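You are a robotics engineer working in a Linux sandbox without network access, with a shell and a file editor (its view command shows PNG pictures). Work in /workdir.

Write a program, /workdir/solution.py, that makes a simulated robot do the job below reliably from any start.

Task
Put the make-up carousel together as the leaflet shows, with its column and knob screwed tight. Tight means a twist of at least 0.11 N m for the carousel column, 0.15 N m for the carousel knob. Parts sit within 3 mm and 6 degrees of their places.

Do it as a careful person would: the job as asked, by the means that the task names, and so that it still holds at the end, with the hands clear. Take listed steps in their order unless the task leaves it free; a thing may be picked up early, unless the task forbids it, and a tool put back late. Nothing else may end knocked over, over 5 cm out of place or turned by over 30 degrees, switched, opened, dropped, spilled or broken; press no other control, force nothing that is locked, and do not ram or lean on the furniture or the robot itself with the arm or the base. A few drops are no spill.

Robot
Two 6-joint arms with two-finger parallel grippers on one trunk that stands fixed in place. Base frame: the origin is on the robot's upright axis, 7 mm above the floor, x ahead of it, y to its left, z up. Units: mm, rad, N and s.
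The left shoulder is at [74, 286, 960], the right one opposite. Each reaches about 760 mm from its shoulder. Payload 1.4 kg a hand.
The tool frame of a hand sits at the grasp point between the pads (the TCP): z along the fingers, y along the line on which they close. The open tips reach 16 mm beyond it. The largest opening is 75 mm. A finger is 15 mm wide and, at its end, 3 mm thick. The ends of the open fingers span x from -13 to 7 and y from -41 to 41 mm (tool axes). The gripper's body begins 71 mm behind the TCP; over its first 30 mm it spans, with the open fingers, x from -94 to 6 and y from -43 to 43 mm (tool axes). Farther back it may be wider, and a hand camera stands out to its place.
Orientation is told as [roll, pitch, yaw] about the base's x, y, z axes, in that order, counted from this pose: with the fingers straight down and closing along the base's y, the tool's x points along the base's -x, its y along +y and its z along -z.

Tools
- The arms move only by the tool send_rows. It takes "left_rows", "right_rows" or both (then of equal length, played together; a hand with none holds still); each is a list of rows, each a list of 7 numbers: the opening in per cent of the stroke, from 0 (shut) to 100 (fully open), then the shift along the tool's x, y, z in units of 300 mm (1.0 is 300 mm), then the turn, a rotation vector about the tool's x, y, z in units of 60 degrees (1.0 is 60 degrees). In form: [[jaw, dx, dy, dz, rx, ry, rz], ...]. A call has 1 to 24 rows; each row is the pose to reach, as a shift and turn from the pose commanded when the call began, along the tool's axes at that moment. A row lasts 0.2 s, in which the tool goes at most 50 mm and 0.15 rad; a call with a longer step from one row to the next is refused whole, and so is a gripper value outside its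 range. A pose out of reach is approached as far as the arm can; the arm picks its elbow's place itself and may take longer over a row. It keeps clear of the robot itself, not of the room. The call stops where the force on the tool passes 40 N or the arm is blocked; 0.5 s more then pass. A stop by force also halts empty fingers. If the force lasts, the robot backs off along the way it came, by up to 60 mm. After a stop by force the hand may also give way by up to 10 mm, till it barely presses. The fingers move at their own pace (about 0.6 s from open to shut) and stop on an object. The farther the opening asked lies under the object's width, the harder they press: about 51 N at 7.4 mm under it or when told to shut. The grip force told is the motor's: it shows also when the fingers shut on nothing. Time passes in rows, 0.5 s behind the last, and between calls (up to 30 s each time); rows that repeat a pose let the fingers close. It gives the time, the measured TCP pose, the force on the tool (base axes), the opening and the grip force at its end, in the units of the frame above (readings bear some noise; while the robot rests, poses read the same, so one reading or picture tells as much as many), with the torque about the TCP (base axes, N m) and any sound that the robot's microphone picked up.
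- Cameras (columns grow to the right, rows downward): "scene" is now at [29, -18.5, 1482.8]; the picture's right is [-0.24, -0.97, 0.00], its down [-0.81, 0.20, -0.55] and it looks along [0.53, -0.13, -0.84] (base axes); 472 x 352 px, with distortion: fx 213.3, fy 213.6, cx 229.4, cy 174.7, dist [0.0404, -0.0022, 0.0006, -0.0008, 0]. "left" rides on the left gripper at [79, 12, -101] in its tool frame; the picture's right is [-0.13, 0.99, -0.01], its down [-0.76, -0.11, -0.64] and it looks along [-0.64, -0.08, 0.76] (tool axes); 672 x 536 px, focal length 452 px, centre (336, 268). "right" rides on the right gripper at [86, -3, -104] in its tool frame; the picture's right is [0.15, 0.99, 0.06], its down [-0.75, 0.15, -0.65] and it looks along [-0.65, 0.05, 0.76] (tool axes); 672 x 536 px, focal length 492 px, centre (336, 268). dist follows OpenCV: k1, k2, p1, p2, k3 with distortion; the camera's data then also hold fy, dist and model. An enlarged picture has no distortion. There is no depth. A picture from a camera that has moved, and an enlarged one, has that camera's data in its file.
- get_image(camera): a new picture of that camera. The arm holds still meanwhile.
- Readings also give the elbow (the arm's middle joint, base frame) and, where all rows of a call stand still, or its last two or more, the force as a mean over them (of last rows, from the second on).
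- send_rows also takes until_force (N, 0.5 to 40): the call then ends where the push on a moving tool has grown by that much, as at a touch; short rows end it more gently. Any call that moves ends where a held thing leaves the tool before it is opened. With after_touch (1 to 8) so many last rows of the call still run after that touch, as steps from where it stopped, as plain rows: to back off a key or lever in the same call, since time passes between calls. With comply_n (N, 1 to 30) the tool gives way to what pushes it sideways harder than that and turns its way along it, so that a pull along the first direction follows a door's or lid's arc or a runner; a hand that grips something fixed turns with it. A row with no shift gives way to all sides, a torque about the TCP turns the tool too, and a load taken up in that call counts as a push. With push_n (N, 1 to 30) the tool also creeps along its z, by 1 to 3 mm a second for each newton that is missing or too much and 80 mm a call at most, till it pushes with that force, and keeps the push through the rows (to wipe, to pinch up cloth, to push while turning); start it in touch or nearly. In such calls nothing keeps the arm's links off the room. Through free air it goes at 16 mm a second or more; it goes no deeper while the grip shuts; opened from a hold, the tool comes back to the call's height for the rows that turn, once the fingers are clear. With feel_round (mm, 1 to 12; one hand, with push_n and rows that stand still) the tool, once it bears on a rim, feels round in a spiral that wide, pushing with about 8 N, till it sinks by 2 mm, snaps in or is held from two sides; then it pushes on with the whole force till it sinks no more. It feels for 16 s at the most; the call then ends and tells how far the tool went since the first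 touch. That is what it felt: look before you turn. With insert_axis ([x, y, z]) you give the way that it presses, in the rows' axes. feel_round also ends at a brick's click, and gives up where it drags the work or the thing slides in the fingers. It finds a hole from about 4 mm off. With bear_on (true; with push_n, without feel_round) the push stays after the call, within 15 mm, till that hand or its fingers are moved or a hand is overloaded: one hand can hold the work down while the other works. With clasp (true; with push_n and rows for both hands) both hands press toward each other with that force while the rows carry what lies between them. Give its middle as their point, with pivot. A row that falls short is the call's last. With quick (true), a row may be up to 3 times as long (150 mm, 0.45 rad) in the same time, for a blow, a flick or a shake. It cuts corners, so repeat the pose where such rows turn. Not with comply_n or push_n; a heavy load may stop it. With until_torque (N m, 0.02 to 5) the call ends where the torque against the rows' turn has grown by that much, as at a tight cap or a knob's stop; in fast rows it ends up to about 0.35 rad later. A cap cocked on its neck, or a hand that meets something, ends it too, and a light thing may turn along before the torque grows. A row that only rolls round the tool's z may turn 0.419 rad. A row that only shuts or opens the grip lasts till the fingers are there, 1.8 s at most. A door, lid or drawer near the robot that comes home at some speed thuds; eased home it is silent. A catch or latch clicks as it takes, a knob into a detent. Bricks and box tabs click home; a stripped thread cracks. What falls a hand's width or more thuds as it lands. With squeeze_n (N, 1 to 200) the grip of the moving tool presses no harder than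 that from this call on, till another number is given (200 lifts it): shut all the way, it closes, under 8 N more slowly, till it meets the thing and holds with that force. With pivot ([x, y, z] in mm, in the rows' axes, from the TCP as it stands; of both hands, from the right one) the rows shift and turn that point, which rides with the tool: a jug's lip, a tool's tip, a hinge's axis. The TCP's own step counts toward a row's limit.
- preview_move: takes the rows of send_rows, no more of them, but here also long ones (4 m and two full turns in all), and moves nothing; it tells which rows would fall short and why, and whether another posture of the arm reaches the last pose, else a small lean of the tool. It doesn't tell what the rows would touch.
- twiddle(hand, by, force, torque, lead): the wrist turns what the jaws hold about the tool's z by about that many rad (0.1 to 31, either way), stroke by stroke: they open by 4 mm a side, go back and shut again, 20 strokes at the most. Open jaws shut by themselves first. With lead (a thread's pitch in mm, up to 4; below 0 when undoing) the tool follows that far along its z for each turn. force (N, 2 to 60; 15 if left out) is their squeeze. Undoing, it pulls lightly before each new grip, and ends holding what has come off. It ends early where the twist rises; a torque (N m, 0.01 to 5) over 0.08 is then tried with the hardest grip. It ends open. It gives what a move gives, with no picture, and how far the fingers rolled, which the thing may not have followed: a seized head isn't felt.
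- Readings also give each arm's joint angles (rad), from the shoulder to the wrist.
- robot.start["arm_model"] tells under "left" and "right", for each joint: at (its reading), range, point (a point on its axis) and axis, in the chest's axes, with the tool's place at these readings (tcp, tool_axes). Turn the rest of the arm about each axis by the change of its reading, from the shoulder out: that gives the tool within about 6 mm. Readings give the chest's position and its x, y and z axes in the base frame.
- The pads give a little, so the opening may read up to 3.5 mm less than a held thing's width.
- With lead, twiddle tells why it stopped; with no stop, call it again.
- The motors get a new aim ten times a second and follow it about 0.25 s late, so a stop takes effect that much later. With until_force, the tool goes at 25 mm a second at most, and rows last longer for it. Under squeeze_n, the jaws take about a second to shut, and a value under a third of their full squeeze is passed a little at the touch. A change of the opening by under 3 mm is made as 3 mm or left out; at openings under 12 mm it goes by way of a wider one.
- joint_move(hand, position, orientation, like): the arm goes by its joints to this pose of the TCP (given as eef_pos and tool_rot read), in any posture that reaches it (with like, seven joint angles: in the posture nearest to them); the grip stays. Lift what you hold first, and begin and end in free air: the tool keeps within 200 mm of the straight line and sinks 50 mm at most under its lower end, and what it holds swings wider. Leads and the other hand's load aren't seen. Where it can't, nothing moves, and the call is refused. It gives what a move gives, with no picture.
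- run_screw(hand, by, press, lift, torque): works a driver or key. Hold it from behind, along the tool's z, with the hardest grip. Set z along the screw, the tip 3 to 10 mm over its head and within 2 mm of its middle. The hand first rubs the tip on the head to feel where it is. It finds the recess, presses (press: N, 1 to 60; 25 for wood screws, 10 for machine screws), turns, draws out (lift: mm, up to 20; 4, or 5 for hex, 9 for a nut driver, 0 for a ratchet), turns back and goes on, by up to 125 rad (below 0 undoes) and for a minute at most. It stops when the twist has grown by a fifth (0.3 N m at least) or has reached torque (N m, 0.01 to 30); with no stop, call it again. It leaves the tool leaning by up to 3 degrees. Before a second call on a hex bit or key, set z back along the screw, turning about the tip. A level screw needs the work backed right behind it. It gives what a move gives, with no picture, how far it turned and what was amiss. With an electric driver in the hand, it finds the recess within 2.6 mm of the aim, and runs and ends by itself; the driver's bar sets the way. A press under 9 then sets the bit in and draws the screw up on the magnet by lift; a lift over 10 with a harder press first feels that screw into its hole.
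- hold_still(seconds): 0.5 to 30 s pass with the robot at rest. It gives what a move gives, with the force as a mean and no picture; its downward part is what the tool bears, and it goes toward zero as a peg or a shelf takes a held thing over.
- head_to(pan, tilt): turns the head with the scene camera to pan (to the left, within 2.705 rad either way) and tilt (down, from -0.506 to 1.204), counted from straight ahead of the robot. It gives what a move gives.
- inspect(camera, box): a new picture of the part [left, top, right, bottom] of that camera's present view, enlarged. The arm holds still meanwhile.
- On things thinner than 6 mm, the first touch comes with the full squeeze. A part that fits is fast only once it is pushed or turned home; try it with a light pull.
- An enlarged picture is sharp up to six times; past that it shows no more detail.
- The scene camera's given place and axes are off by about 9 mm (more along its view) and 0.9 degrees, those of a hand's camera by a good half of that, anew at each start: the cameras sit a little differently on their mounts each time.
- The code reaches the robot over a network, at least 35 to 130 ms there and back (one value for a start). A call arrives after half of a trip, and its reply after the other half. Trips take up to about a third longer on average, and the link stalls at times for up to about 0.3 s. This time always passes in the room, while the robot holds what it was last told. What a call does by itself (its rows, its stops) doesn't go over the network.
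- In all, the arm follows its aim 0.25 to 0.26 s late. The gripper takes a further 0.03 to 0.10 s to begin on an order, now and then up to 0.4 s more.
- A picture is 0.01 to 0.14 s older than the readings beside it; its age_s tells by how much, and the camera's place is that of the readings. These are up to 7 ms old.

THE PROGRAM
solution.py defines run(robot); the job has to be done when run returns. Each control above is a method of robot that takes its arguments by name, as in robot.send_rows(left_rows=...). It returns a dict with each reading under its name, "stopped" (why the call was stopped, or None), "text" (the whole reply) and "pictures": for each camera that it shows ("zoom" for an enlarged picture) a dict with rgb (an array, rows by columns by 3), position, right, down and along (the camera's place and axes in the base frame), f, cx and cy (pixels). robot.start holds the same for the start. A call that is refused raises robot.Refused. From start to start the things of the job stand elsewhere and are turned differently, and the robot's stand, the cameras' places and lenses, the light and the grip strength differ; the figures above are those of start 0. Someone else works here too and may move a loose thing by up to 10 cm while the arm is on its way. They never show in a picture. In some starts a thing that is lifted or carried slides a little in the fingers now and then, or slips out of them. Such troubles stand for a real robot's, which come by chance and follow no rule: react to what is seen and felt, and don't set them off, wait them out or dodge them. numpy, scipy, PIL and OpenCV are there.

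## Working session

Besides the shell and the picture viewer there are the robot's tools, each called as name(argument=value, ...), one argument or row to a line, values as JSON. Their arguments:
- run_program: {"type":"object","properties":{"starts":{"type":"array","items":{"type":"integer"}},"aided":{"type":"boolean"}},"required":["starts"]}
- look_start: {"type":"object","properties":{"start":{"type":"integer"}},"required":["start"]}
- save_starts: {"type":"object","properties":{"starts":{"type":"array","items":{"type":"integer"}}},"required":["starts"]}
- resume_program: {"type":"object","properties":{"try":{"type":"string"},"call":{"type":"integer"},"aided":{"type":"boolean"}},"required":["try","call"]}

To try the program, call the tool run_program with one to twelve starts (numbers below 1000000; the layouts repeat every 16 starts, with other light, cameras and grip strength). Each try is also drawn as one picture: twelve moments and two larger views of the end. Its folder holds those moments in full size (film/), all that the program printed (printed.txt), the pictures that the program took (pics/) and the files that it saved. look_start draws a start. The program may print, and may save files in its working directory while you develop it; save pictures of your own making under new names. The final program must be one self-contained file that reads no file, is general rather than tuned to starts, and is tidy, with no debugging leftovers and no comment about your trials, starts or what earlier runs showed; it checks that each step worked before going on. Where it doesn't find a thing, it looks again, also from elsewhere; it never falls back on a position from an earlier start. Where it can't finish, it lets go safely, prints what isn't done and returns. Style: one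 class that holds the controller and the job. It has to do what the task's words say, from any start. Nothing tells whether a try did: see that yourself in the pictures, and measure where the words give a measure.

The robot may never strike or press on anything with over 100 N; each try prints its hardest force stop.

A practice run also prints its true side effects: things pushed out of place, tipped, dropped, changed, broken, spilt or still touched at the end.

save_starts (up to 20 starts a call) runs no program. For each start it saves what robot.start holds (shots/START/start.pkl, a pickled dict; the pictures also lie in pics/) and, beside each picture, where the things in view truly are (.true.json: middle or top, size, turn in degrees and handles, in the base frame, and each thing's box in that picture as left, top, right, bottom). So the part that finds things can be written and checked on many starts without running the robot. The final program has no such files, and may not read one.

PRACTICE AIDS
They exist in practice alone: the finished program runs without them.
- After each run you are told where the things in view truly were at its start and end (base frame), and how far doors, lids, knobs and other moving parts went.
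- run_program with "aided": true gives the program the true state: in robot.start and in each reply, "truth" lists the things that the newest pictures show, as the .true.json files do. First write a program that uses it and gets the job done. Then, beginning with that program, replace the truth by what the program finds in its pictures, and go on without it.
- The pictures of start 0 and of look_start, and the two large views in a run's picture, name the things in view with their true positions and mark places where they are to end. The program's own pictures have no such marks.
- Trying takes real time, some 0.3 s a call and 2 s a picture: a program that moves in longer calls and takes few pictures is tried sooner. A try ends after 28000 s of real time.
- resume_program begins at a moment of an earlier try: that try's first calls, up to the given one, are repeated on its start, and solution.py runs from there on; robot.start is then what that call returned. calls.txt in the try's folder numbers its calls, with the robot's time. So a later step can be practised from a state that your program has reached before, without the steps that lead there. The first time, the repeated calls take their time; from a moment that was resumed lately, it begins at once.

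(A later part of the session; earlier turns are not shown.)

```bash
cd /workdir && ls runs | tail -1; cat runs/016*/log.txt | grep -v "take\|pick\|bring_over\|insert\|settled" | tail -n +15 | cut -c1-220 | sed 's/\.0,/,/g;s/\.0]/]/g;s/  */ /g'
```

```text
016_start9
 387 481 look r 1.2 low65 div62 div45 div50 div56 div55 div52 col66(6.3,1d) kno53 cup57(1.7,14d)
 387 481 offset column [ 0.9 -0.2 6.2 -0.3 -0.3 0.3]
 387 481 CHECKPOINT on
 387 481 brace left
 387 481 reach_for left divider [30.4 -0. 40.9] 40
 389 486 look l 1.2 low49 div65 div56 div49 col57(1.5,1d)
 392 489 look l 0.8 foo!40 div75 div61 div58 col62 kno57
 395 492 jaw 2.1 59.8
 395 492 right 33 -1.0
 395 492 reach_for right column [-0. -0. 91.9] 40
 398 500 look r 0.7 low64 div62 div51 div45 div51 div57 col60 kno66 cup59
 401 503 look r 0.6 low64 div66 div68 div!38 div59 div65 col63 kno56
 404 505 start tw -0.00 0.67 -0.03 0.02 [ 0 3 2 -1 0 0] [ 2 7 -5 3 12 5] [([388, -112, 859], -76.0), ([388, -112, 787], 105.0)] []
 405 507 jaw 29.4 8.8
 408 515 cw tw 0.05 0.53 0.05 0.05 [3 3 0 1 4 8] [ 2 8 -3 -3 11 3] [([388, -112, 858], 46.0), ([388, -112, 787], 105.0)] []
 414 528 jaw 29.7 6.9
 417 535 cw tw 0.19 0.53 0.06 0.04 [ 2 0 7 -5 3 7] [ 2 8 -4 -3 11 3] [([388, -112, 858], 167.0), ([388, -112, 787], 105.0)] []
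 424 548 jaw 29.7 5.0
 427 556 cw tw 0.20 0.50 0.06 0.01 [ 7 6 7 -9 3 12] [ 2 8 -3 -3 11 3] [([388, -112, 857], -73.0), ([388, -112, 787], 105.0)] []
 434 569 jaw 29.7 6.8
 437 577 cw tw 0.22 0.53 0.06 -0.01 [ 3 3 6 -4 3 13] [ 2 8 -4 -3 11 3] [([388, -112, 856], 48.0), ([388, -112, 787], 105.0)] []
 443 589 jaw 29.7 6.0
 446 597 cw tw 0.09 0.68 0.05 0.04 [ 4 2 0 3 5 10] [ 2 7 -5 3 13 4] [([388, -112, 855], 167.0), ([388, -112, 787], 105.0)] []
 452 609 jaw 29.7 5.8
 455 617 cw tw 0.36 0.63 0.23 -0.06 [-1 -7 4 2 0 23] [ 2 7 -4 2 14 3] [([388, -113, 855], 85.0), ([388, -113, 787], 104.0)] []
 457 618 relax tw 0.07 0.63 0.0 0.05 [ 1 -1 2 -3 1 2] [ 2 7 -4 2 14 3] [([388, -113, 855], 85.0), ([388, -113, 787], 104.0)] []
 460 627 CHECKPOINT seated
 461 627 free tw -0.11 0.67 -0.03 0.07 [ 3 -6 6 -4 3 5] [ 2 7 -4 2 14 3] [([388, -113, 855], 85.0), ([388, -113, 787], 104.0)] []
 464 629 jaw 30.4 5.7
 466 630 8 tw 0.21 0.67 0.16 -0.03 [ 1 4 -1 -3 0 14] [ 2 7 -4 2 14 3] [([388, -113, 855], 85.0), ([388, -113, 787], 104.0)] []
 468 631 16 tw 0.40 0.67 0.07 0.01 [ 1 8 -9 5 -3 12] [ 2 7 -4 2 14 3] [([388, -113, 855], 85.0), ([388, -113, 787], 104.0)] []
 470 632 24 tw 0.27 0.67 0.16 0.01 [ 2 5 -3 -3 -2 15] [ 2 7 -4 2 14 3] [([388, -113, 855], 85.0), ([388, -113, 787], 104.0)] []
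 471 633 jaw 29.7 5.7
 473 634 32 tw 0.51 0.50 0.18 -0.08 [ -1 8 -10 2 -6 20] [ 1 7 -3 0 11 2] [([387, -113, 855], 85.0), ([388, -113, 787], 104.0)] []
 475 634 40 tw 0.27 0.53 0.16 -0.03 [-4 2 -2 -3 -5 19] [ 1 7 -4 1 12 3] [([388, -113, 855], 85.0), ([388, -113, 787], 104.0)] []
 477 635 48 tw 0.43 0.54 0.08 0.03 [-3 7 -8 6 -2 16] [ 2 7 -4 0 12 2] [([388, -113, 855], 85.0), ([388, -113, 787], 104.0)] []
 478 637 jaw 29.7 11.3
 480 638 56 tw 0.42 0.57 0.27 -0.07 [-3 5 -5 0 0 27] [ 2 7 -4 1 13 2] [([387, -113, 855], 85.0), ([387, -113, 787], 104.0)] []
 482 638 64 tw 0.64 0.57 0.23 -0.07 [ -6 9 -11 9 -3 31] [ 2 7 -4 1 13 2] [([387, -113, 855], 85.0), ([387, -113, 787], 104.0)] []
 484 639 72 tw 0.35 0.54 0.17 -0.04 [-5 5 -4 3 0 22] [ 1 7 -4 1 12 2] [([387, -113, 855], 85.0), ([388, -113, 787], 104.0)] []
 485 640 jaw 30.1 13.0
 487 641 80 tw 0.19 0.57 0.03 0.03 [-3 3 -2 4 -3 10] [ 2 7 -4 1 13 2] [([387, -113, 855], 85.0), ([387, -113, 787], 104.0)] []
 489 642 88 tw 0.43 0.50 0.31 -0.08 [-6 2 1 1 -2 42] [ 1 8 -3 -2 12 1] [([387, -113, 855], 85.0), ([387, -113, 787], 104.0)] []
 491 643 96 tw 0.43 0.53 0.31 -0.12 [-5 3 -1 5 -1 40] [ 1 8 -4 0 12 0] [([387, -113, 855], 84.0), ([387, -113, 787], 104.0)] []
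 492 644 jaw 29.9 23.3
 494 645 104 tw 0.34 0.67 0.29 -0.1 [-7 0 1 -3 -6 33] [ 2 8 -4 1 15 1] [([387, -113, 855], 84.0), ([387, -113, 787], 104.0)] []
 496 646 112 tw 0.34 0.67 0.19 -0.09 [-3 7 -8 7 1 29] [ 2 8 -4 1 15 1] [([387, -113, 855], 85.0), ([387, -113, 787], 104.0)] []
 498 647 120 tw 0.52 0.66 0.46 -0.18 [-5 6 -5 5 1 52] [ 2 8 -4 0 15 -1] [([387, -113, 855], 84.0), ([387, -113, 787], 104.0)] []
 499 648 jaw 29.4 35.0
 501 649 128 tw 0.73 0.64 0.81 -0.38 [-6 3 -3 -1 1 76] [ 2 8 -5 2 15 -6] [([387, -113, 855], 84.0), ([387, -113, 787], 103.0)] []
 503 650 136 tw 0.58 0.48 0.61 -0.31 [-4 6 -7 -3 2 64] [ 2 9 -4 -2 12 -8] [([387, -113, 855], 84.0), ([387, -113, 787], 104.0)] []
 505 651 144 tw 0.38 0.51 0.46 -0.16 [ -2 4 -6 -12 4 46] [ 2 9 -4 -2 12 -8] [([387, -112, 855], 84.0), ([387, -113, 787], 104.0)] []
 506 652 jaw 29.2 46.4
 508 652 152 tw 0.84 0.60 0.91 -0.51 [-10 3 -4 -17 3 89] [ 3 10 -5 -2 14 -11] [([387, -112, 855], 84.0), ([387, -113, 787], 103.0)] []
 510 653 160 tw 0.97 0.51 0.88 -0.49 [-11 -1 2 -24 5 94] [ 2 10 -5 -2 11 -13] [([386, -112, 855], 83.0), ([386, -113, 787], 103.0)] []
 512 654 168 tw 0.85 0.28 0.61 -0.4 [-13 -3 1 -31 8 78] [ 1 9 -3 -5 7 -15] [([387, -112, 855], 83.0), ([386, -112, 787], 103.0)] []
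```

```bash
cd /workdir && ls && wc src/* tools/*.py && cat build.sh
```

```text
build.sh
pics
runs
shots
solution.py
src
start0
tmp
tools
   448   2810  20057 src/a_geometry.py
   223   1417  10538 src/b_vision.py
   494   2655  24685 src/c_estimate.py
   198   1198  10707 src/d_motion.py
   203   1172  10457 src/e_handling.py
   107    636   5734 src/f_job.py
    65    195   3651 tools/carve.py
  1673   9888  82178 tools/core.py
    72    270   4105 tools/dev.py
    22     78   1023 tools/ed.py
    18     48    975 tools/fing1.py
    48    156   2910 tools/fing2.py
    20     61    994 tools/geo1.py
   103    353   5250 tools/geo2.py
    17     55    955 tools/geo3.py
    49    168   3058 tools/geo4.py
    31    114   1967 tools/k1.py
    50    216   3045 tools/k2.py
    25     60   1219 tools/kin1.py
    56    173   2767 tools/kin2.py
     5     16    226 tools/kin3.py
    15     44    668 tools/mont.py
    47    176   2727 tools/off.py
    10     41    573 tools/t1.py
    25    115   1511 tools/t2.py
    18     73   1097 tools/t3.py
    26     98   1496 tools/t4.py
    23    114   1580 tools/t5.py
    22     84   1097 tools/truth.py
    65    153   3256 tools/vis.py
    75    219   3809 tools/xlib.py
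  4253  22856 214315 total
#!/bin/sh
cd /workdir && cat src/[a-z]_*.py > tools/core.py && python -m py_compile tools/core.py
```

```bash
cd /workdir && cat src/a_geometry.py
```

```text
"""Put the make-up carousel together with two soft arms and three cameras.

One Kalman filter holds the errors of the arms and cameras, the table's height,
the parts' scale and every part's pose. It is fed by fitting the parts' outlines
to the edges in the pictures. Grips and paths are chosen by reach and clearance.

Lengths are in mm, angles in rad. Poses are 4x4 matrices; twists are
(shift, turn). The world frame is the base frame raised to the table top.
"""
import itertools
from types import SimpleNamespace as Record

import cv2
import numpy as np
from scipy.spatial.distance import cdist
from scipy.spatial.transform import Rotation

DEG = np.pi / 180
UP = np.array([0.0, 0.0, 1.0])


# ---------------------------------------------------------------- rigid motions

def shift(x=0.0, y=0.0, z=0.0):
    """Translations; the arguments may be arrays."""
    offset = np.stack(np.broadcast_arrays(x, y, z), -1)
    out = np.tile(np.eye(4), offset.shape[:-1] + (1, 1))
    out[..., :3, 3] = offset
    return out


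def turn(axis, angle):
    """Rotations about the axis 'x', 'y' or 'z'; the angle may be an array."""
    i, j = {"x": (1, 2), "y": (2, 0), "z": (0, 1)}[axis]
    out = np.tile(np.eye(4), np.shape(angle) + (1, 1))
    out[..., i, i] = out[..., j, j] = np.cos(angle)
    out[..., j, i] = np.sin(angle)
    out[..., i, j] = -np.sin(angle)
    return out


def inverse(pose):
    return np.linalg.inv(pose)


def apply(pose, points):
    """The points (n, 3) as moved by each of the poses."""
    return points @ np.swapaxes(pose[..., :3, :3], -1, -2) + pose[..., None, :3, 3]


def length(vectors):
    return np.sqrt(np.einsum("...i,...i->...", vectors, vectors))


def unit(vectors):
    return vectors / (length(vectors)[..., None] + 1e-12)


def wrap(angle, period=2 * np.pi):
    return (angle + period / 2) % period - period / 2


def motion(twist):
    """The screw motions that twists (..., 6) stand for."""
    twist = np.asarray(twist, float)
    v, w = twist[..., :3], twist[..., 3:]
    angle = np.maximum(length(w), 1e-4)[..., None]
    across = np.cross(w, v)
    offset = (v + across * (1 - np.cos(angle)) / angle ** 2
              + np.cross(w, across) * (angle - np.sin(angle)) / angle ** 3)
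    out = shift(*np.moveaxis(offset, -1, 0))
    out[..., :3, :3] = Rotation.from_rotvec(w.copy()).as_matrix()
    return out


def turn_vector(pose):
    return Rotation.from_matrix(pose[..., :3, :3].copy()).as_rotvec()


def adjoint(pose):
    """Carries twists from the pose's own frame to the frame it is given in."""
    out = np.zeros((6, 6))
    out[:3, :3] = out[3:, 3:] = pose[:3, :3]
    out[:3, 3:] = np.cross(pose[:3, 3], pose[:3, :3].T).T
    return out


def swing(source, target, point):
    """The least rotation about a point that lays one direction on another."""
    axis = np.cross(source, target)
    w = unit(axis) * np.arctan2(length(axis), np.dot(source, target))
    return shift(*point) @ motion(np.r_[0, 0, 0, w]) @ shift(*-point)


def spins(count):
    """So many even turns about the z axis."""
    return turn("z", np.arange(count) * 2 * np.pi / count)


def heading(pose):
    return np.arctan2(pose[..., 1, 0], pose[..., 0, 0])


def straight(start, end, count):
    """Poses on the straight way from start (left out) to end."""
    share = np.arange(1, count + 1)[:, None] / count
    out = start @ motion(share * np.r_[0, 0, 0, turn_vector(inverse(start) @ end)])
    out[:, :3, 3] += share * (end - start)[:3, 3]
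    return out


def grid(*axes):
    """All combinations of the axes' values, as one flat array for each axis."""
    return [a.ravel() for a in np.meshgrid(*axes, indexing="ij")]


# ---------------------------------------------------------------- arms and hands

JOINT_AXES = "zyyyxz"
UPPER_ARM, FOREARM, WRIST = 264.0, 252.3, 74.0
LINKS = [shift(), shift(x=20), shift(z=UPPER_ARM), shift(z=FOREARM), shift(z=WRIST), shift()]
TOOL = shift(44, 0, 166.6)
TOOL_DOWN = turn("y", np.pi)
JOINT_LOW = np.array([-2.5, -1.53, 0.2, -1.29, -1.53, -2.05])
JOINT_HIGH = np.array([2.5, 2.05, 2.81, 1.77, 1.53, 2.05])
JOINT_USUAL = np.array([0, 0.5, 1.26, 0.74, 0, 0])
LINK_WEIGHTS = np.array([13.7, 9.8, 7.8, 5.9])
STIFFNESS = np.array([80, 80, 80, 10, 10, 10])
STROKE = 74.9

# A finger's outline in the hand camera: tool axes, y counted from its pad.
FINGER_OUTSIDE = np.array([(6.2, 21.1, -44), (6, 7.6, -11.5), (5.8, 2.9, 15.5)])
FINGER_BACK = np.array([(6, 0.1, 16), (-5, 0, 16), (-17.7, 0.1, 2.1), (-48.5, 2.1, -32)])

# Spread of each joint's reading error, by term: offset, gain, sine and cosine of
# twice the angle, sag for each N m, and play.
JOINT_ERRORS = 0.01 * np.array([
    [0.7, 0.15, 0.07, 0.07, 0.00, 0.18],
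    [0.8, 0.20, 0.07, 0.07, 0.07, 0.00],
    [0.5, 0.30, 0.07, 0.07, 0.08, 0.00],
    [5.0, 0.15, 0.07, 0.07, 0.60, 0.12],
    [3.0, 0.40, 0.25, 0.25, 1.50, 0.10],
    [5.0, 0.10, 0.05, 0.05, 0.00, 0.05]])
# Spread of the errors in the arm's build: (joint, twist component, spread).
BUILD_ERRORS = [(0, 0, 11), (0, 1, 4), (0, 2, 4), (0, 3, 0.003), (0, 4, 0.016), (1, 0, 1),
                (1, 1, 0.5), (2, 2, 0.7), (2, 5, 0.004), (3, 2, 0.7), (5, 2, 1), (5, 4, 0.002)]
# Spread of the tool's twist that these errors leave unexplained.
DRIFT = np.array([0.45, 0.45, 0.45, 0.0017, 0.0017, 0.0017])


def read_pose(reply, name):
    """An arm's tool pose in the base frame, as its motors tell it."""
    out = shift(*reply[name + "_eef_pos"])
    out[:3, :3] = Rotation.from_euler("xyz", reply[name + "_tool_rot"]).as_matrix()
    return out @ TOOL_DOWN


def joint_frames(base, joints):
    """The frames of an arm's six joints and of its tool, for joints (..., 6)."""
    frames = [base]
    for k, axis in enumerate(JOINT_AXES):
        frames.append(frames[-1] @ LINKS[k] @ turn(axis, joints[..., k]))
    return frames[1:] + [frames[-1] @ TOOL]


def joints_for(base, tool):
    """The joint angles for tool poses; out of reach, the elbow's is below zero."""
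    wrist = inverse(base) @ tool @ inverse(TOOL)
    yaw = np.arctan2(wrist[..., 1, 3], wrist[..., 0, 3])
    wrist = turn("z", -yaw) @ wrist
    pitch = np.arctan2(wrist[..., 0, 2], wrist[..., 2, 2]) % (2 * np.pi)
    out = wrist[..., 0, 3] - LINKS[1][0, 3] - WRIST * np.sin(pitch)
    up = wrist[..., 2, 3] - WRIST * np.cos(pitch)
    cosine = (out ** 2 + up ** 2 - UPPER_ARM ** 2 - FOREARM ** 2) / (2 * UPPER_ARM * FOREARM)
    elbow = np.arccos(np.clip(cosine, -1, 1)) - np.maximum(cosine - 1, 0)
    shoulder = np.arctan2(out, up) - np.arctan2(FOREARM * np.sin(elbow),
                                                UPPER_ARM + FOREARM * np.cos(elbow))
    return np.stack([yaw, shoulder, elbow, pitch - shoulder - elbow,
                     -np.arcsin(np.clip(wrist[..., 1, 2], -1, 1)),
                     np.arctan2(wrist[..., 1, 0], wrist[..., 1, 1])], -1)


def joint_room(joints):
    """How far the tightest joint is from its limit."""
    return np.minimum(joints - JOINT_LOW, JOINT_HIGH - joints).min(-1)


def error_twists(frames, joints, directions):
    """For each joint, the twists that unit errors give the arm beyond it."""
    points = [frame[:3, 3] for frame in frames]
    centres = np.array([(points[1] + points[2]) / 2, (points[2] + points[3]) / 2,
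                        points[4], points[5] + 57 * frames[5][:3, 2]])
    width = JOINT_ERRORS.shape[1]
    twists = np.zeros((6, 6, JOINT_ERRORS.size + len(BUILD_ERRORS)))
    for k, (axis, first) in enumerate(zip(JOINT_AXES, (0, 0, 1, 2, 3, 3))):
        carry = adjoint(frames[k] @ turn(axis, -joints[k]))
        screw = carry[:, 3 + "xyz".index(axis)]
        lever = LINK_WEIGHTS[first:] @ (centres[first:] - points[k]) / 1000
        q = joints[k] - JOINT_USUAL[k]
        load = lever[0] * screw[4] - lever[1] * screw[3]
        terms = [1, q, np.sin(2 * q), np.cos(2 * q), load,
                 np.clip(load / 0.05 - directions[k], -1, 1)]
        twists[k, :, k * width:(k + 1) * width] = np.outer(screw, JOINT_ERRORS[k] * terms)
        for i, (joint, component, spread) in enumerate(BUILD_ERRORS, JOINT_ERRORS.size):
            if joint == k:
                twists[k, :, i] = carry[:, component] * spread
    return twists


def hand_balls(opening, camera):
    """Balls (x, y, z, radius) that fill the hand, in tool axes."""
    balls = []
    for z, thickness, back, count in (
            (14.4, 3.2, -6.5, 4), (11, 3.7, -10, 4), (7, 4.4, -13, 4), (2.5, 5.2, -17.5, 4),
            (-3, 6.1, -22, 4), (-9, 7.2, -28, 4), (-16, 9.5, -34, 4), (-24, 12.8, -41, 4),
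            (-34, 17, -52, 3), (-46, 22, -78, 4), (-62, 34, -94, 4)):
        radius = thickness / 2
        for x, side in zip(*grid(np.linspace(6.5 - radius, back + radius, count), (1, -1))):
            balls.append((x, side * (opening / 2 + radius), z, radius))
    balls += [(x, y, -73, 23) for x, y in zip(*grid((-76, -43, -11), (-29, 0, 29)))]
    balls += [(-44, 0, -108, 33), (-44, 0, -135, 36), (-44, 0, -167, 42)]
    balls += [(x, camera[1] * x / 80, -124, 11) for x in (0, 20, 40, 60)]
    balls += [(camera[0] + 5, camera[1], camera[2] - 18, 18)]
    return np.array(balls, float)


def arm_balls(frames):
    """Balls (x, y, z, radius) along an arm's links."""
    points = [frame[..., :3, 3] for frame in frames]
    centres = np.stack([points[k] + (points[k + 1] - points[k]) * share
                        for k in (1, 2) for share in np.linspace(1 / 6, 1, 6)], -2)
    return np.concatenate([centres, np.full(centres.shape[:-1] + (1,), 45.0)], -1)


def backed_off(hand, distance):
    """Hand poses, moved as steeply up as they can be square to their line of closing."""
    closing = hand[..., :3, 1]
    out = hand.copy()
    out[..., :3, 3] += distance * unit(UP - closing * closing[..., 2:])
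    return out


def lean_costs(hands):
    """How awkward hand poses are for leaning, above all along their line of closing."""
    return 1 + hands[..., 2, 2] + 4 * hands[..., 2, 1] ** 2


def move_balls(pose, balls):
    centres = apply(pose, balls[:, :3])
    return np.concatenate([centres, np.broadcast_to(balls[:, 3:], centres.shape[:-1] + (1,))], -1)


# ---------------------------------------------------------------- the parts

def segment_edge(start, end, spacing=3.0):
    """Edge points (x, y, z, direction) along a straight edge."""
    start, end = np.array(start, float), np.array(end, float)
    count = max(2, int(length(end - start) / spacing))
    share = (np.arange(count)[:, None] + 0.5) / count
    return np.c_[start + share * (end - start), np.tile(unit(end - start), (count, 1))]


def circle_edge(radius, z, x=0.0):
    """Edge points (x, y, z, direction) along a level circle."""
    a = np.linspace(0, 2 * np.pi, int(9 * np.sqrt(radius)), endpoint=False)
    return np.c_[x + radius * np.cos(a), radius * np.sin(a), z + 0 * a,
                 -np.sin(a), np.cos(a), 0 * a]


def all_round(edges, fold):
    """The edge points, repeated evenly round the z axis."""
    both = np.vstack(edges).reshape(-1, 3)
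    return apply(spins(fold), both).reshape(-1, 6)


def outline(shape, eye, marked):
    """A part's edge points (x, y, z, direction) for an eye in its own frame."""
    edges = [shape.edges if marked else shape.edges[shape.marks:]]
    bearing, distance = np.arctan2(eye[1], eye[0]), np.hypot(eye[0], eye[1])
    for r0, z0, r1, z1 in shape.walls:
        cosine = (r0 + (eye[2] - z0) * (r1 - r0) / (z1 - z0)) / distance
        if abs(cosine) < 1:
            for a in bearing + np.arccos(cosine) * np.array([1, -1]):
                edges.append(segment_edge((r0 * np.cos(a), r0 * np.sin(a), z0),
                                          (r1 * np.cos(a), r1 * np.sin(a), z1), 2))
    return np.vstack(edges)


def in_boxes(shape, points):
    """The points (n, 3) in the frame of each of a part's boxes: (boxes, n, 3)."""
    return points @ turn("z", shape.boxes[:, 0])[:, :3, :3]


def distance_to(shape, points):
    """Signed distance of points (n, 3) from a part, in its own frame."""
    distance = np.full(len(points), np.inf)
    for x, y, inner, outer, bottom, top in shape.tubes:
        radius = np.hypot(points[:, 0] - x, points[:, 1] - y)
        across = np.maximum(radius - outer, inner - radius) if inner else radius - outer
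        along = np.maximum(points[:, 2] - top, bottom - points[:, 2])
        distance = np.minimum(distance, np.where(
            (across > 0) & (along > 0), np.hypot(across, along), np.maximum(across, along)))
    for box, local in zip(shape.boxes, in_boxes(shape, points)):
        beyond = np.maximum(box[1:4] - local, local - box[4:])
        distance = np.minimum(distance,
                              length(np.maximum(beyond, 0)) + np.minimum(beyond.max(1), 0))
    return distance


def hidden_by_part(shape, points, eye, margin):
    """Which of the points a part, grown by margin, hides from the eye."""
    hidden = np.zeros(len(points), bool)
    rays = eye - points + 1e-9
    for x, y, inner, outer, bottom, top in shape.tubes:
        ends = (np.array([[bottom - margin], [top + margin]]) - points[:, 2]) / rays[:, 2]
        first, last = np.sort(np.clip(ends, 0, 1), axis=0)
        start, flat = points[:, :2] - (x, y), rays[:, :2]
        nearest = np.clip(-(start * flat).sum(1) / (flat * flat).sum(1), first, last)
        radii = length(start + np.array([first, last, nearest])[..., None] * flat)
        hidden |= (last > first) & (radii[2] < outer + margin) & (radii.max(0) > inner - margin)
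    if len(shape.boxes):
        start, way = in_boxes(shape, points), in_boxes(shape, rays) + 1e-9
        low = (shape.boxes[:, None, 1:4] - margin - start) / way
        high = (shape.boxes[:, None, 4:] + margin - start) / way
        first = np.maximum(np.minimum(low, high).max(2), 0)
        hidden |= (first < np.minimum(np.maximum(low, high).min(2), 1)).any(0)
    return hidden


def hidden_by_balls(balls, points, eye):
    """Which of the points lie behind one of the balls, seen from the eye."""
    rays, centres = points - eye, balls[:, :3] - eye
    along = unit(rays) @ centres.T
    missed = length(centres) ** 2 - along ** 2
    return ((missed < (balls[:, 3] * 1.1 + 1.5) ** 2) & (along > 30)
            & (along < length(rays)[:, None])).any(1)


def make_shape(colour, tubes=(), boxes=(), circles=(), walls=(), marks=(), fold=1):
    """A part at scale 1, standing on its origin.

    Its body is made of tubes (x, y, inner and outer radius, bottom, top) and of
    boxes (yaw, low corner, high corner). Its outline is made of circles (radius,
    z), of the flanks of round walls (radius and z at both ends), and of marks:
    edges that come fold times round the axis and tell how it is turned.
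    """
    tubes, boxes = np.reshape(tubes, (-1, 6)), np.reshape(boxes, (-1, 7))
    marks = all_round(marks, fold) if len(marks) else np.zeros((0, 6))
    edges = np.vstack([marks] + [circle_edge(*circle) for circle in circles])
    radius, height = length(edges[:, :2]).max(), max([*tubes[:, 5], *boxes[:, 6]])
    shape = Record(colour=colour, tubes=tubes, boxes=boxes, edges=edges, marks=len(marks),
                   walls=walls, fold=fold, radius=radius, height=height)
    points = np.random.default_rng(0).uniform((-radius, -radius, 0), (radius, radius, height),
                                              (4000, 3))
    shape.inside = points[distance_to(shape, points) < -0.5][:60]
    shape.pieces = [np.vstack([circle_edge(outer, z)[:, :3] for z in heights]) + (x, y, 0)
                    for x, y, _, outer, *heights in tubes] or [edges[:, :3]]
    return shape


def rib_edges():
    edges = []
    for side, (root, end) in itertools.product((1, -1), ((20, 27), (91, 84))):
        edges.append(segment_edge((root, side * 5.25, 28), (end, side * 5.25, 28), 2.3))
        edges += [segment_edge((end, side * y, 4), (end, side * y, z), 5)
                  for y, z in ((5.15, 28), (1.75, 24))]
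    return edges


def divider_edges():
    corners = [(-35, 0), (-35, 44), (-34.2, 47), (-32, 49.2), (-29, 50)]
    corners += [(-x, z) for x, z in corners[::-1]]
    return [segment_edge((a[0], 1.5, a[1]), (b[0], 1.5, b[1]))
            for a, b in zip(corners, corners[1:] + corners[:1])]


SEAT_OFFSET = 47.0
SLOT_OFFSET = 55.5
SEATS = spins(3) @ shift(SEAT_OFFSET, 0, 4)
SLOTS = spins(6) @ shift(SLOT_OFFSET, 0, 4)
SHAPES = {
    "foot": make_shape(
        "pale", tubes=[(0, 0, 0, 72, 0, 8), (0, 0, 0, 66, 8, 14), (0, 0, 0, 8, 13, 45),
                       (0, 0, 0, 5.4, 44, 48)],
        circles=[(72, 0), (72, 8), (66, 14), (5.4, 48)], walls=[(8, 16, 8, 44)]),
    "ring": make_shape(
        "pale", tubes=[(0, 0, 8.5, 24, 0, 11)], circles=[(24, 11), (8.5, 11), (8.5, 0)]),
    "lower tier": make_shape(
        "pink", tubes=[(0, 0, 0, 94, 0, 4), (0, 0, 91, 94, 0, 28), (0, 0, 0, 20, 0, 36),
                       (0, 0, 0, 4, 35, 48)],
        boxes=[(k * 60 * DEG, r, y, 4, r + 7, y + 3.4, 27)
               for k in range(6) for r in (20, 84) for y in (-5.15, 1.75)],
        circles=[(94, 0), (94, 28), (91, 28), (91, 4), (20, 36)], walls=[(4, 37, 4, 46)],
        marks=rib_edges(), fold=6),
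    "divider": make_shape(
        "plum", boxes=[(0, -35, -1.5, 0, 35, 1.5, 45), (0, -31, -1.5, 0, 31, 1.5, 50)],
        marks=divider_edges(), fold=2),
    "column": make_shape(
        "gold", tubes=[(0, 0, 0, 15, 0, 6), (0, 0, 0, 12.6, 1, 83), (0, 0, 0, 15, 78, 84),
                       (0, 0, 0, 3.8, 83, 108)],
        circles=[(15, 0), (15, 6), (15, 78), (15, 84), (4, 0)],
        walls=[(15, 0, 15, 6), (12.8, 7, 12.8, 77), (15, 78, 15, 84), (3.8, 85, 3.8, 107)]),
    "upper tier": make_shape(
        "pink", tubes=[(0, 0, 4.35, 74, 0, 4), (0, 0, 71, 74, 0, 20), (0, 0, 4.35, 15, 0, 10)]
        + [(*seat[:2, 3], 22, 24, 3, 13) for seat in SEATS],
        circles=[(74, 0), (74, 20), (71, 20), (71, 4), (15, 10), (4.35, 10)],
        marks=[circle_edge(24, 13, SEAT_OFFSET), circle_edge(20.6, 4, SEAT_OFFSET)], fold=3),
    "knob": make_shape(
        "gold", tubes=[(0, 0, 0, 12, 0, 3), (0, 0, 0, 8, 1, 41), (0, 0, 0, 13.6, 22, 37)],
        circles=[(12, 0), (13.6, 22), (13.6, 37), (4, 0)],
        walls=[(12, 2.8, 8, 8), (8, 8, 8, 18), (13.65, 22, 13.65, 37)]),
    "cup": make_shape(
        "pale", tubes=[(0, 0, 17.8, 20, 0, 60), (0, 0, 0, 20, 0, 3)],
        circles=[(20, 60), (17.8, 60), (20, 0)], walls=[(20, 0, 20, 60)]),
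}
COUNTS = {"divider": 6, "cup": 3}
# How high over its seat a part first meets what guides it there.
MOUTHS = {"ring": 34, "lower tier": 23, "divider": 24, "column": 12, "upper tier": 24,
          "knob": 14, "cup": 9}


def make_grip(contacts, width, opening, squeeze, pad=(-1.5, 10), fold=24, steepest=(-30, 50),
              costs=0):
    """The ways to take a part.

    The pad's point (tool x and z) comes to one of the contacts, whose y axis is
    the line of closing, turned in fold ways round the part. The hand may lean
    about that line within the steepest tilts, in degrees. The costs rank the
    contacts.
    """
    tilts = np.arange(steepest[0], steepest[1] + 1, 10) * DEG
    return Record(contacts=np.reshape(contacts, (-1, 1, 4, 4)), costs=np.reshape(costs, (-1, 1)),
                  width=width, opening=opening, squeeze=squeeze, spins=spins(fold),
                  hands=TOOL_DOWN @ turn("y", -tilts) @ shift(-pad[0], 0, -pad[1]))


GRIPS = {
    "foot": make_grip(shift(z=30), 16, 40, 30),
    "ring": make_grip(shift(z=7), 48, 66, 12, pad=(1.5, 12.5), steepest=(-10, 50)),
    "lower tier": make_grip(shift(z=18) @ turn("z", 90 * DEG), 54, 70, 30, fold=6),
    "divider": make_grip(shift([0, -20, 20], 0, 35), 3, 15, 20, fold=2, costs=(0, 0.6, 0.6)),
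    "column": make_grip(shift(z=[24, 45, 64, 81]), 27, 46, 25, pad=(0, 9), steepest=(-130, 140),
                        costs=(0.1, 0, 0, 0.3)),
    "upper tier": make_grip(spins(24)[:8, None] @ shift(0, 72.5, 14) @ spins(2), 3, 18, 40,
                            pad=(0, 10), fold=3),
    "knob": make_grip(shift(z=30), 27, 46, 25, pad=(0, 9), steepest=(-130, 140)),
    "cup": make_grip(shift(z=45), 40, 58, 8, steepest=(-130, 140)),
}
```

```bash
cd /workdir && cat src/b_vision.py
```

```text
# ---------------------------------------------------------------- pictures

def camera_pose(picture):
    out = shift(*picture["position"])
    axes = np.c_[picture["right"], picture["down"], picture["along"]]
    out[:3, :3] = Rotation.from_matrix(axes).as_matrix()
    return out


def make_view(picture, arm=None):
    """A picture without distortion; arm is the one that carries its camera."""
    image = cv2.GaussianBlur(np.asarray(picture["rgb"], np.float32), (0, 0), 0.7)
    return Record(image=image, size=np.array(image.shape[1::-1]), f=picture["f"],
                  centre=np.array([picture["cx"], picture["cy"]]) - 0.5,
                  given=camera_pose(picture), arm=arm, fields={})


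def project(view, points):
    """The pixels of points that are given in the camera's frame."""
    return points[..., :2] / np.maximum(points[..., 2:], 1) * view.f + view.centre


def in_picture(view, pixels, border=3):
    return ((pixels > border) & (pixels < view.size - 1 - border)).all(-1)


def sample(image, pixels):
    """The image at pixels (rows, columns, 2); zero outside of it."""
    return cv2.remap(image, pixels.astype(np.float32), None, cv2.INTER_LINEAR)


def edge_directions(image):
    """For each pixel, how strong an edge it is on and which way that runs."""
    dx, dy = (cv2.Sobel(image, -1, *order, scale=1 / 8) for order in ((1, 0), (0, 1)))
    xx, yy, xy = (cv2.transform(a * b, np.ones((1, 3))) for a, b in ((dx, dx), (dy, dy), (dx, dy)))
    energy = xx + yy + 1e-3
    cosine, sine = (yy - xx) / energy, -2 * xy / energy
    strength = energy / (energy + 12 + cv2.GaussianBlur(energy, (0, 0), 2) / 2)
    return cv2.merge([strength * wave
                      for wave in (cosine, sine, 2 * cosine ** 2 - 1, 2 * sine * cosine)])


def edge_field(view, blur):
    if not view.fields:
        view.fields[0] = edge_directions(view.image)
    if blur not in view.fields:
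        view.fields[blur] = cv2.GaussianBlur(view.fields[0], (0, 0), blur)
    return view.fields[blur]


def edge_match(view, edges, poses, blur):
    """How well the edge points lie on the picture's edges, for each of the poses."""
    count = len(edges)
    ends = np.r_[edges[:, :3], edges[:, :3] + edges[:, 3:]]
    ends = np.c_[ends, np.ones(2 * count)].T.astype(np.float32)
    lens = np.array([[view.f, 0, view.centre[0]], [0, view.f, view.centre[1]], [0, 0, 1]])
    scores = []
    for first in range(0, len(poses), 1000):
        rows = (lens @ poses[first:first + 1000, :3]).astype(np.float32)
        depth = np.maximum(rows[:, 2] @ ends, 1)
        u, v = rows[:, 0] @ ends / depth, rows[:, 1] @ ends / depth
        du, dv = u[:, count:] - u[:, :count], v[:, count:] - v[:, :count]
        square = du * du + dv * dv + 1e-9
        cosine, sine = (du * du - dv * dv) / square, 2 * du * dv / square
        field = cv2.remap(edge_field(view, blur), u[:, :count], v[:, :count], cv2.INTER_NEAREST)
        scores.append((field[..., 0] * cosine + field[..., 1] * sine
                       + field[..., 2] * (2 * cosine * cosine - 1)
                       + field[..., 3] * (2 * sine * cosine)).mean(1))
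    return np.concatenate(scores) * np.hypot(blur, 1) / 2


def thinned(rows, count):
    """At most count of the rows, spread evenly over them."""
    return rows[np.linspace(0, len(rows) - 1, min(count, len(rows))).astype(int)]


def edge_geometry(view, edges, pose):
    """Pixels and normals of edge points, and their slopes by twist and by growth."""
    points = apply(pose, edges[:, :3])
    pixels = project(view, points)
    along = unit(project(view, points + 0.1 * edges[:, 3:] @ pose[:3, :3].T) - pixels)
    normals = np.c_[along[:, 1], -along[:, 0]]
    depth = points[:, 2:]
    pull = np.c_[normals, -(normals * points[:, :2] / depth).sum(1)] * view.f / depth
    pull = pull @ pose[:3, :3]
    return pixels, normals, np.c_[pull, np.cross(edges[:, :3], pull), (pull * edges[:, :3]).sum(1)]


def nearest_edges(view, pixels, normals, reach):
    """For each half pixel along the normals, the nearest edge's offset and strength."""
    offsets = np.arange(-reach - 1, reach + 1.01, 0.5)
    line = pixels[:, None] + normals[:, None] * offsets[:, None]
    beside = (normals[:, ::-1] * (1, -1))[:, None]
    colours = sum(sample(view.image, line + k * beside) for k in (-1, 0, 1)) / 3
    slope = length(colours[:, 2:] - colours[:, :-2]) * in_picture(view, line[:, 1:-1], 1)
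    before, here, after = slope[:, :-2], slope[:, 1:-1], slope[:, 2:]
    offsets = offsets[2:-2]
    nearby = cv2.dilate(slope, np.ones((1, 11)))[:, 1:-1]
    peak = (here >= before) & (here > after) & (here > np.maximum(2.5, 0.12 * nearby))
    exact = offsets + 0.25 * (before - after) / np.minimum(before - 2 * here + after, -1e-6)
    index = np.arange(len(offsets))
    left = np.maximum.accumulate(np.where(peak, index, -999), axis=1)
    right = np.minimum.accumulate(np.where(peak, index, 999)[:, ::-1], axis=1)[:, ::-1]
    nearest = np.where(index - left < right - index, left, right).clip(0, index[-1])
    return (np.take_along_axis(np.where(peak, exact, 99), nearest, 1),
            np.take_along_axis(peak * here / (here + 3), nearest, 1))


def snap(view, edges, pose, root, starts, widths):
    """Slide an outline onto the picture's edges from each start; keep the best.

    The outline's twist and growth are root @ u, where u has a unit normal prior.
    """
    origin = starts[0]
    change = root @ origin
    pixels, normals, slopes = edge_geometry(view, edges, displaced(pose, change))
    slopes = slopes @ root
    reach = int(min(np.abs((starts - origin) @ slopes.T).max() + 2.5 * widths[0] + 1, 20))
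    offsets, strengths = nearest_edges(view, pixels, normals, reach)
    rows, u = np.arange(len(edges)), starts.copy()
    products = (slopes[:, :, None] * slopes[:, None]).reshape(len(edges), -1)
    independent = min(1.0, 60 / len(edges))
    for width in widths:
        expected = (u - origin) @ slopes.T
        column = np.round((expected + reach) * 2).astype(int).clip(0, 4 * reach)
        miss = offsets[rows, column] - expected
        weight = strengths[rows, column] / (1 + (miss / width) ** 2) ** 2
        trust = weight * independent / (0.6 * width) ** 2
        information = (trust @ products).reshape(-1, 7, 7) + np.eye(7)
        u += np.linalg.solve(information, ((trust * miss) @ slopes - u)[..., None])[..., 0]
    scores = weight.mean(1) - (u * u).sum(1) / (4 * len(edges) * independent)
    best = scores.argmax()
    return Record(u=u[best], information=information[best], score=scores[best],
                  weights=weight[best])


def displaced(pose, change):
    """The pose after twists in its own frame, with its axes stretched by the growth."""
    out = pose @ motion(change[..., :6])
    out[..., :3, :3] *= 1 + change[..., 6, None, None]
    return out


def fit_outline(view, edges_at, pose, spread, random):
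    """Find an outline in a picture, near the pose expected in the camera's frame.

    edges_at gives its visible edge points at a pose; spread is the covariance of
    its twist and growth. Gives None where too little of it is in sight.
    """
    edges = edges_at(pose)
    if len(edges) < 12:
        return None
    root = np.linalg.cholesky(spread)
    slopes = edge_geometry(view, edges, pose)[2] @ root
    squares, axes = np.linalg.eigh(slopes.T @ slopes / len(edges))

    def around(centres, pixels, count):
        """Guesses near the centres that move the outline by about so many pixels."""
        steps = random.normal(size=(count, len(centres), 7)) / np.sqrt(1 + squares / pixels ** 2)
        steps[0] = 0
        return (centres + steps @ axes.T).reshape(-1, 7)

    guesses = np.zeros((1, 7))
    if squares[-1] > 9:
        few = thinned(edges, 70)
        count = int(np.clip(40 * np.sqrt(1 + squares / 9).prod(), 200, 4000))
        pool = around(guesses, 1e3, count) * 1.2
        for blur, keep in ((4, 24), (4, 12), (1.5, 6), (1.5, 3)):
            match = edge_match(view, few, displaced(pose, pool @ root.T), blur)
            pool = pool[np.argsort(0.004 * (pool * pool).sum(1) - match)[:200]]
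            guesses = []
            while len(pool) and len(guesses) < keep:
                guesses.append(pool[0])
                pool = pool[((pool - pool[0]) @ axes) ** 2 @ squares > blur ** 2 + 4]
            guesses = np.array(guesses)
            pool = around(guesses, blur, 50)
    pixels = min(2.5, np.sqrt(squares[-1]))
    best = max((snap(view, thinned(edges, 200), pose, root, around(guess[None], 2 * pixels, 40),
                     (3, 2, 1.5, 1, 1, 0.8)) for guess in guesses), key=lambda fit: fit.score)
    if (best.u @ axes) ** 2 @ squares > 4:
        edges = edges_at(pose @ motion((root @ best.u)[:6]))
        if len(edges) < 12:
            return None
    best = snap(view, edges, pose, root, around(best.u[None], pixels / 2, 16), (1.5, 1, 0.8, 0.8))
    best = snap(view, edges, pose, root, best.u[None], (0.8, 0.8, 0.8))
    unroot = np.linalg.inv(root)
    return Record(score=best.score, weights=best.weights, edges=edges,
                  pose=displaced(pose, root @ best.u), pull=unroot.T @ best.information @ best.u,
                  information=unroot.T @ (best.information - np.eye(7)) @ unroot)


MAP_CELL, MAP_CORNER = 3, np.array([150, -800])
MAP_POINTS = np.dstack([*(np.indices((280, 500)) * MAP_CELL + MAP_CORNER[:, None, None]),
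                        np.zeros((280, 500))])


def on_map(values, points):
    """A table map's values under points in the world."""
    cells = ((points[..., :2] - MAP_CORNER) / MAP_CELL).round().astype(int)
    cells = cells.clip(0, np.array(values.shape) - 1)
    return values[cells[..., 0], cells[..., 1]]


def tints(colours):
    """Brightness, redness and blueness of colours, on log scales."""
    logs = np.log(colours + 4)
    return np.stack([logs[..., 1], logs[..., 0] - logs[..., 1], logs[..., 2] - logs[..., 1]], -1)


def has_colour(colour, tint):
    """Which tints, counted from the table's, can belong to a part of that colour."""
    bright, red, blue = np.moveaxis(tint, -1, 0)
    if colour == "pink":
        return (red > 0.11) & (blue > 0) & (bright > -1)
    if colour == "plum":
        return (red > 0.14) & (red + blue > 0.1) & (blue > -0.3) & (bright < -0.2)
    if colour == "gold":
        return (blue < -0.18) & (red + blue < 0)
    if colour == "table":
        return (abs(red + bright / 10) < 0.07) & (abs(blue) < 0.11) & (abs(bright + 0.35) < 0.55)
    return (red < 0.15) & (blue > -0.15) & (bright > -1)
```

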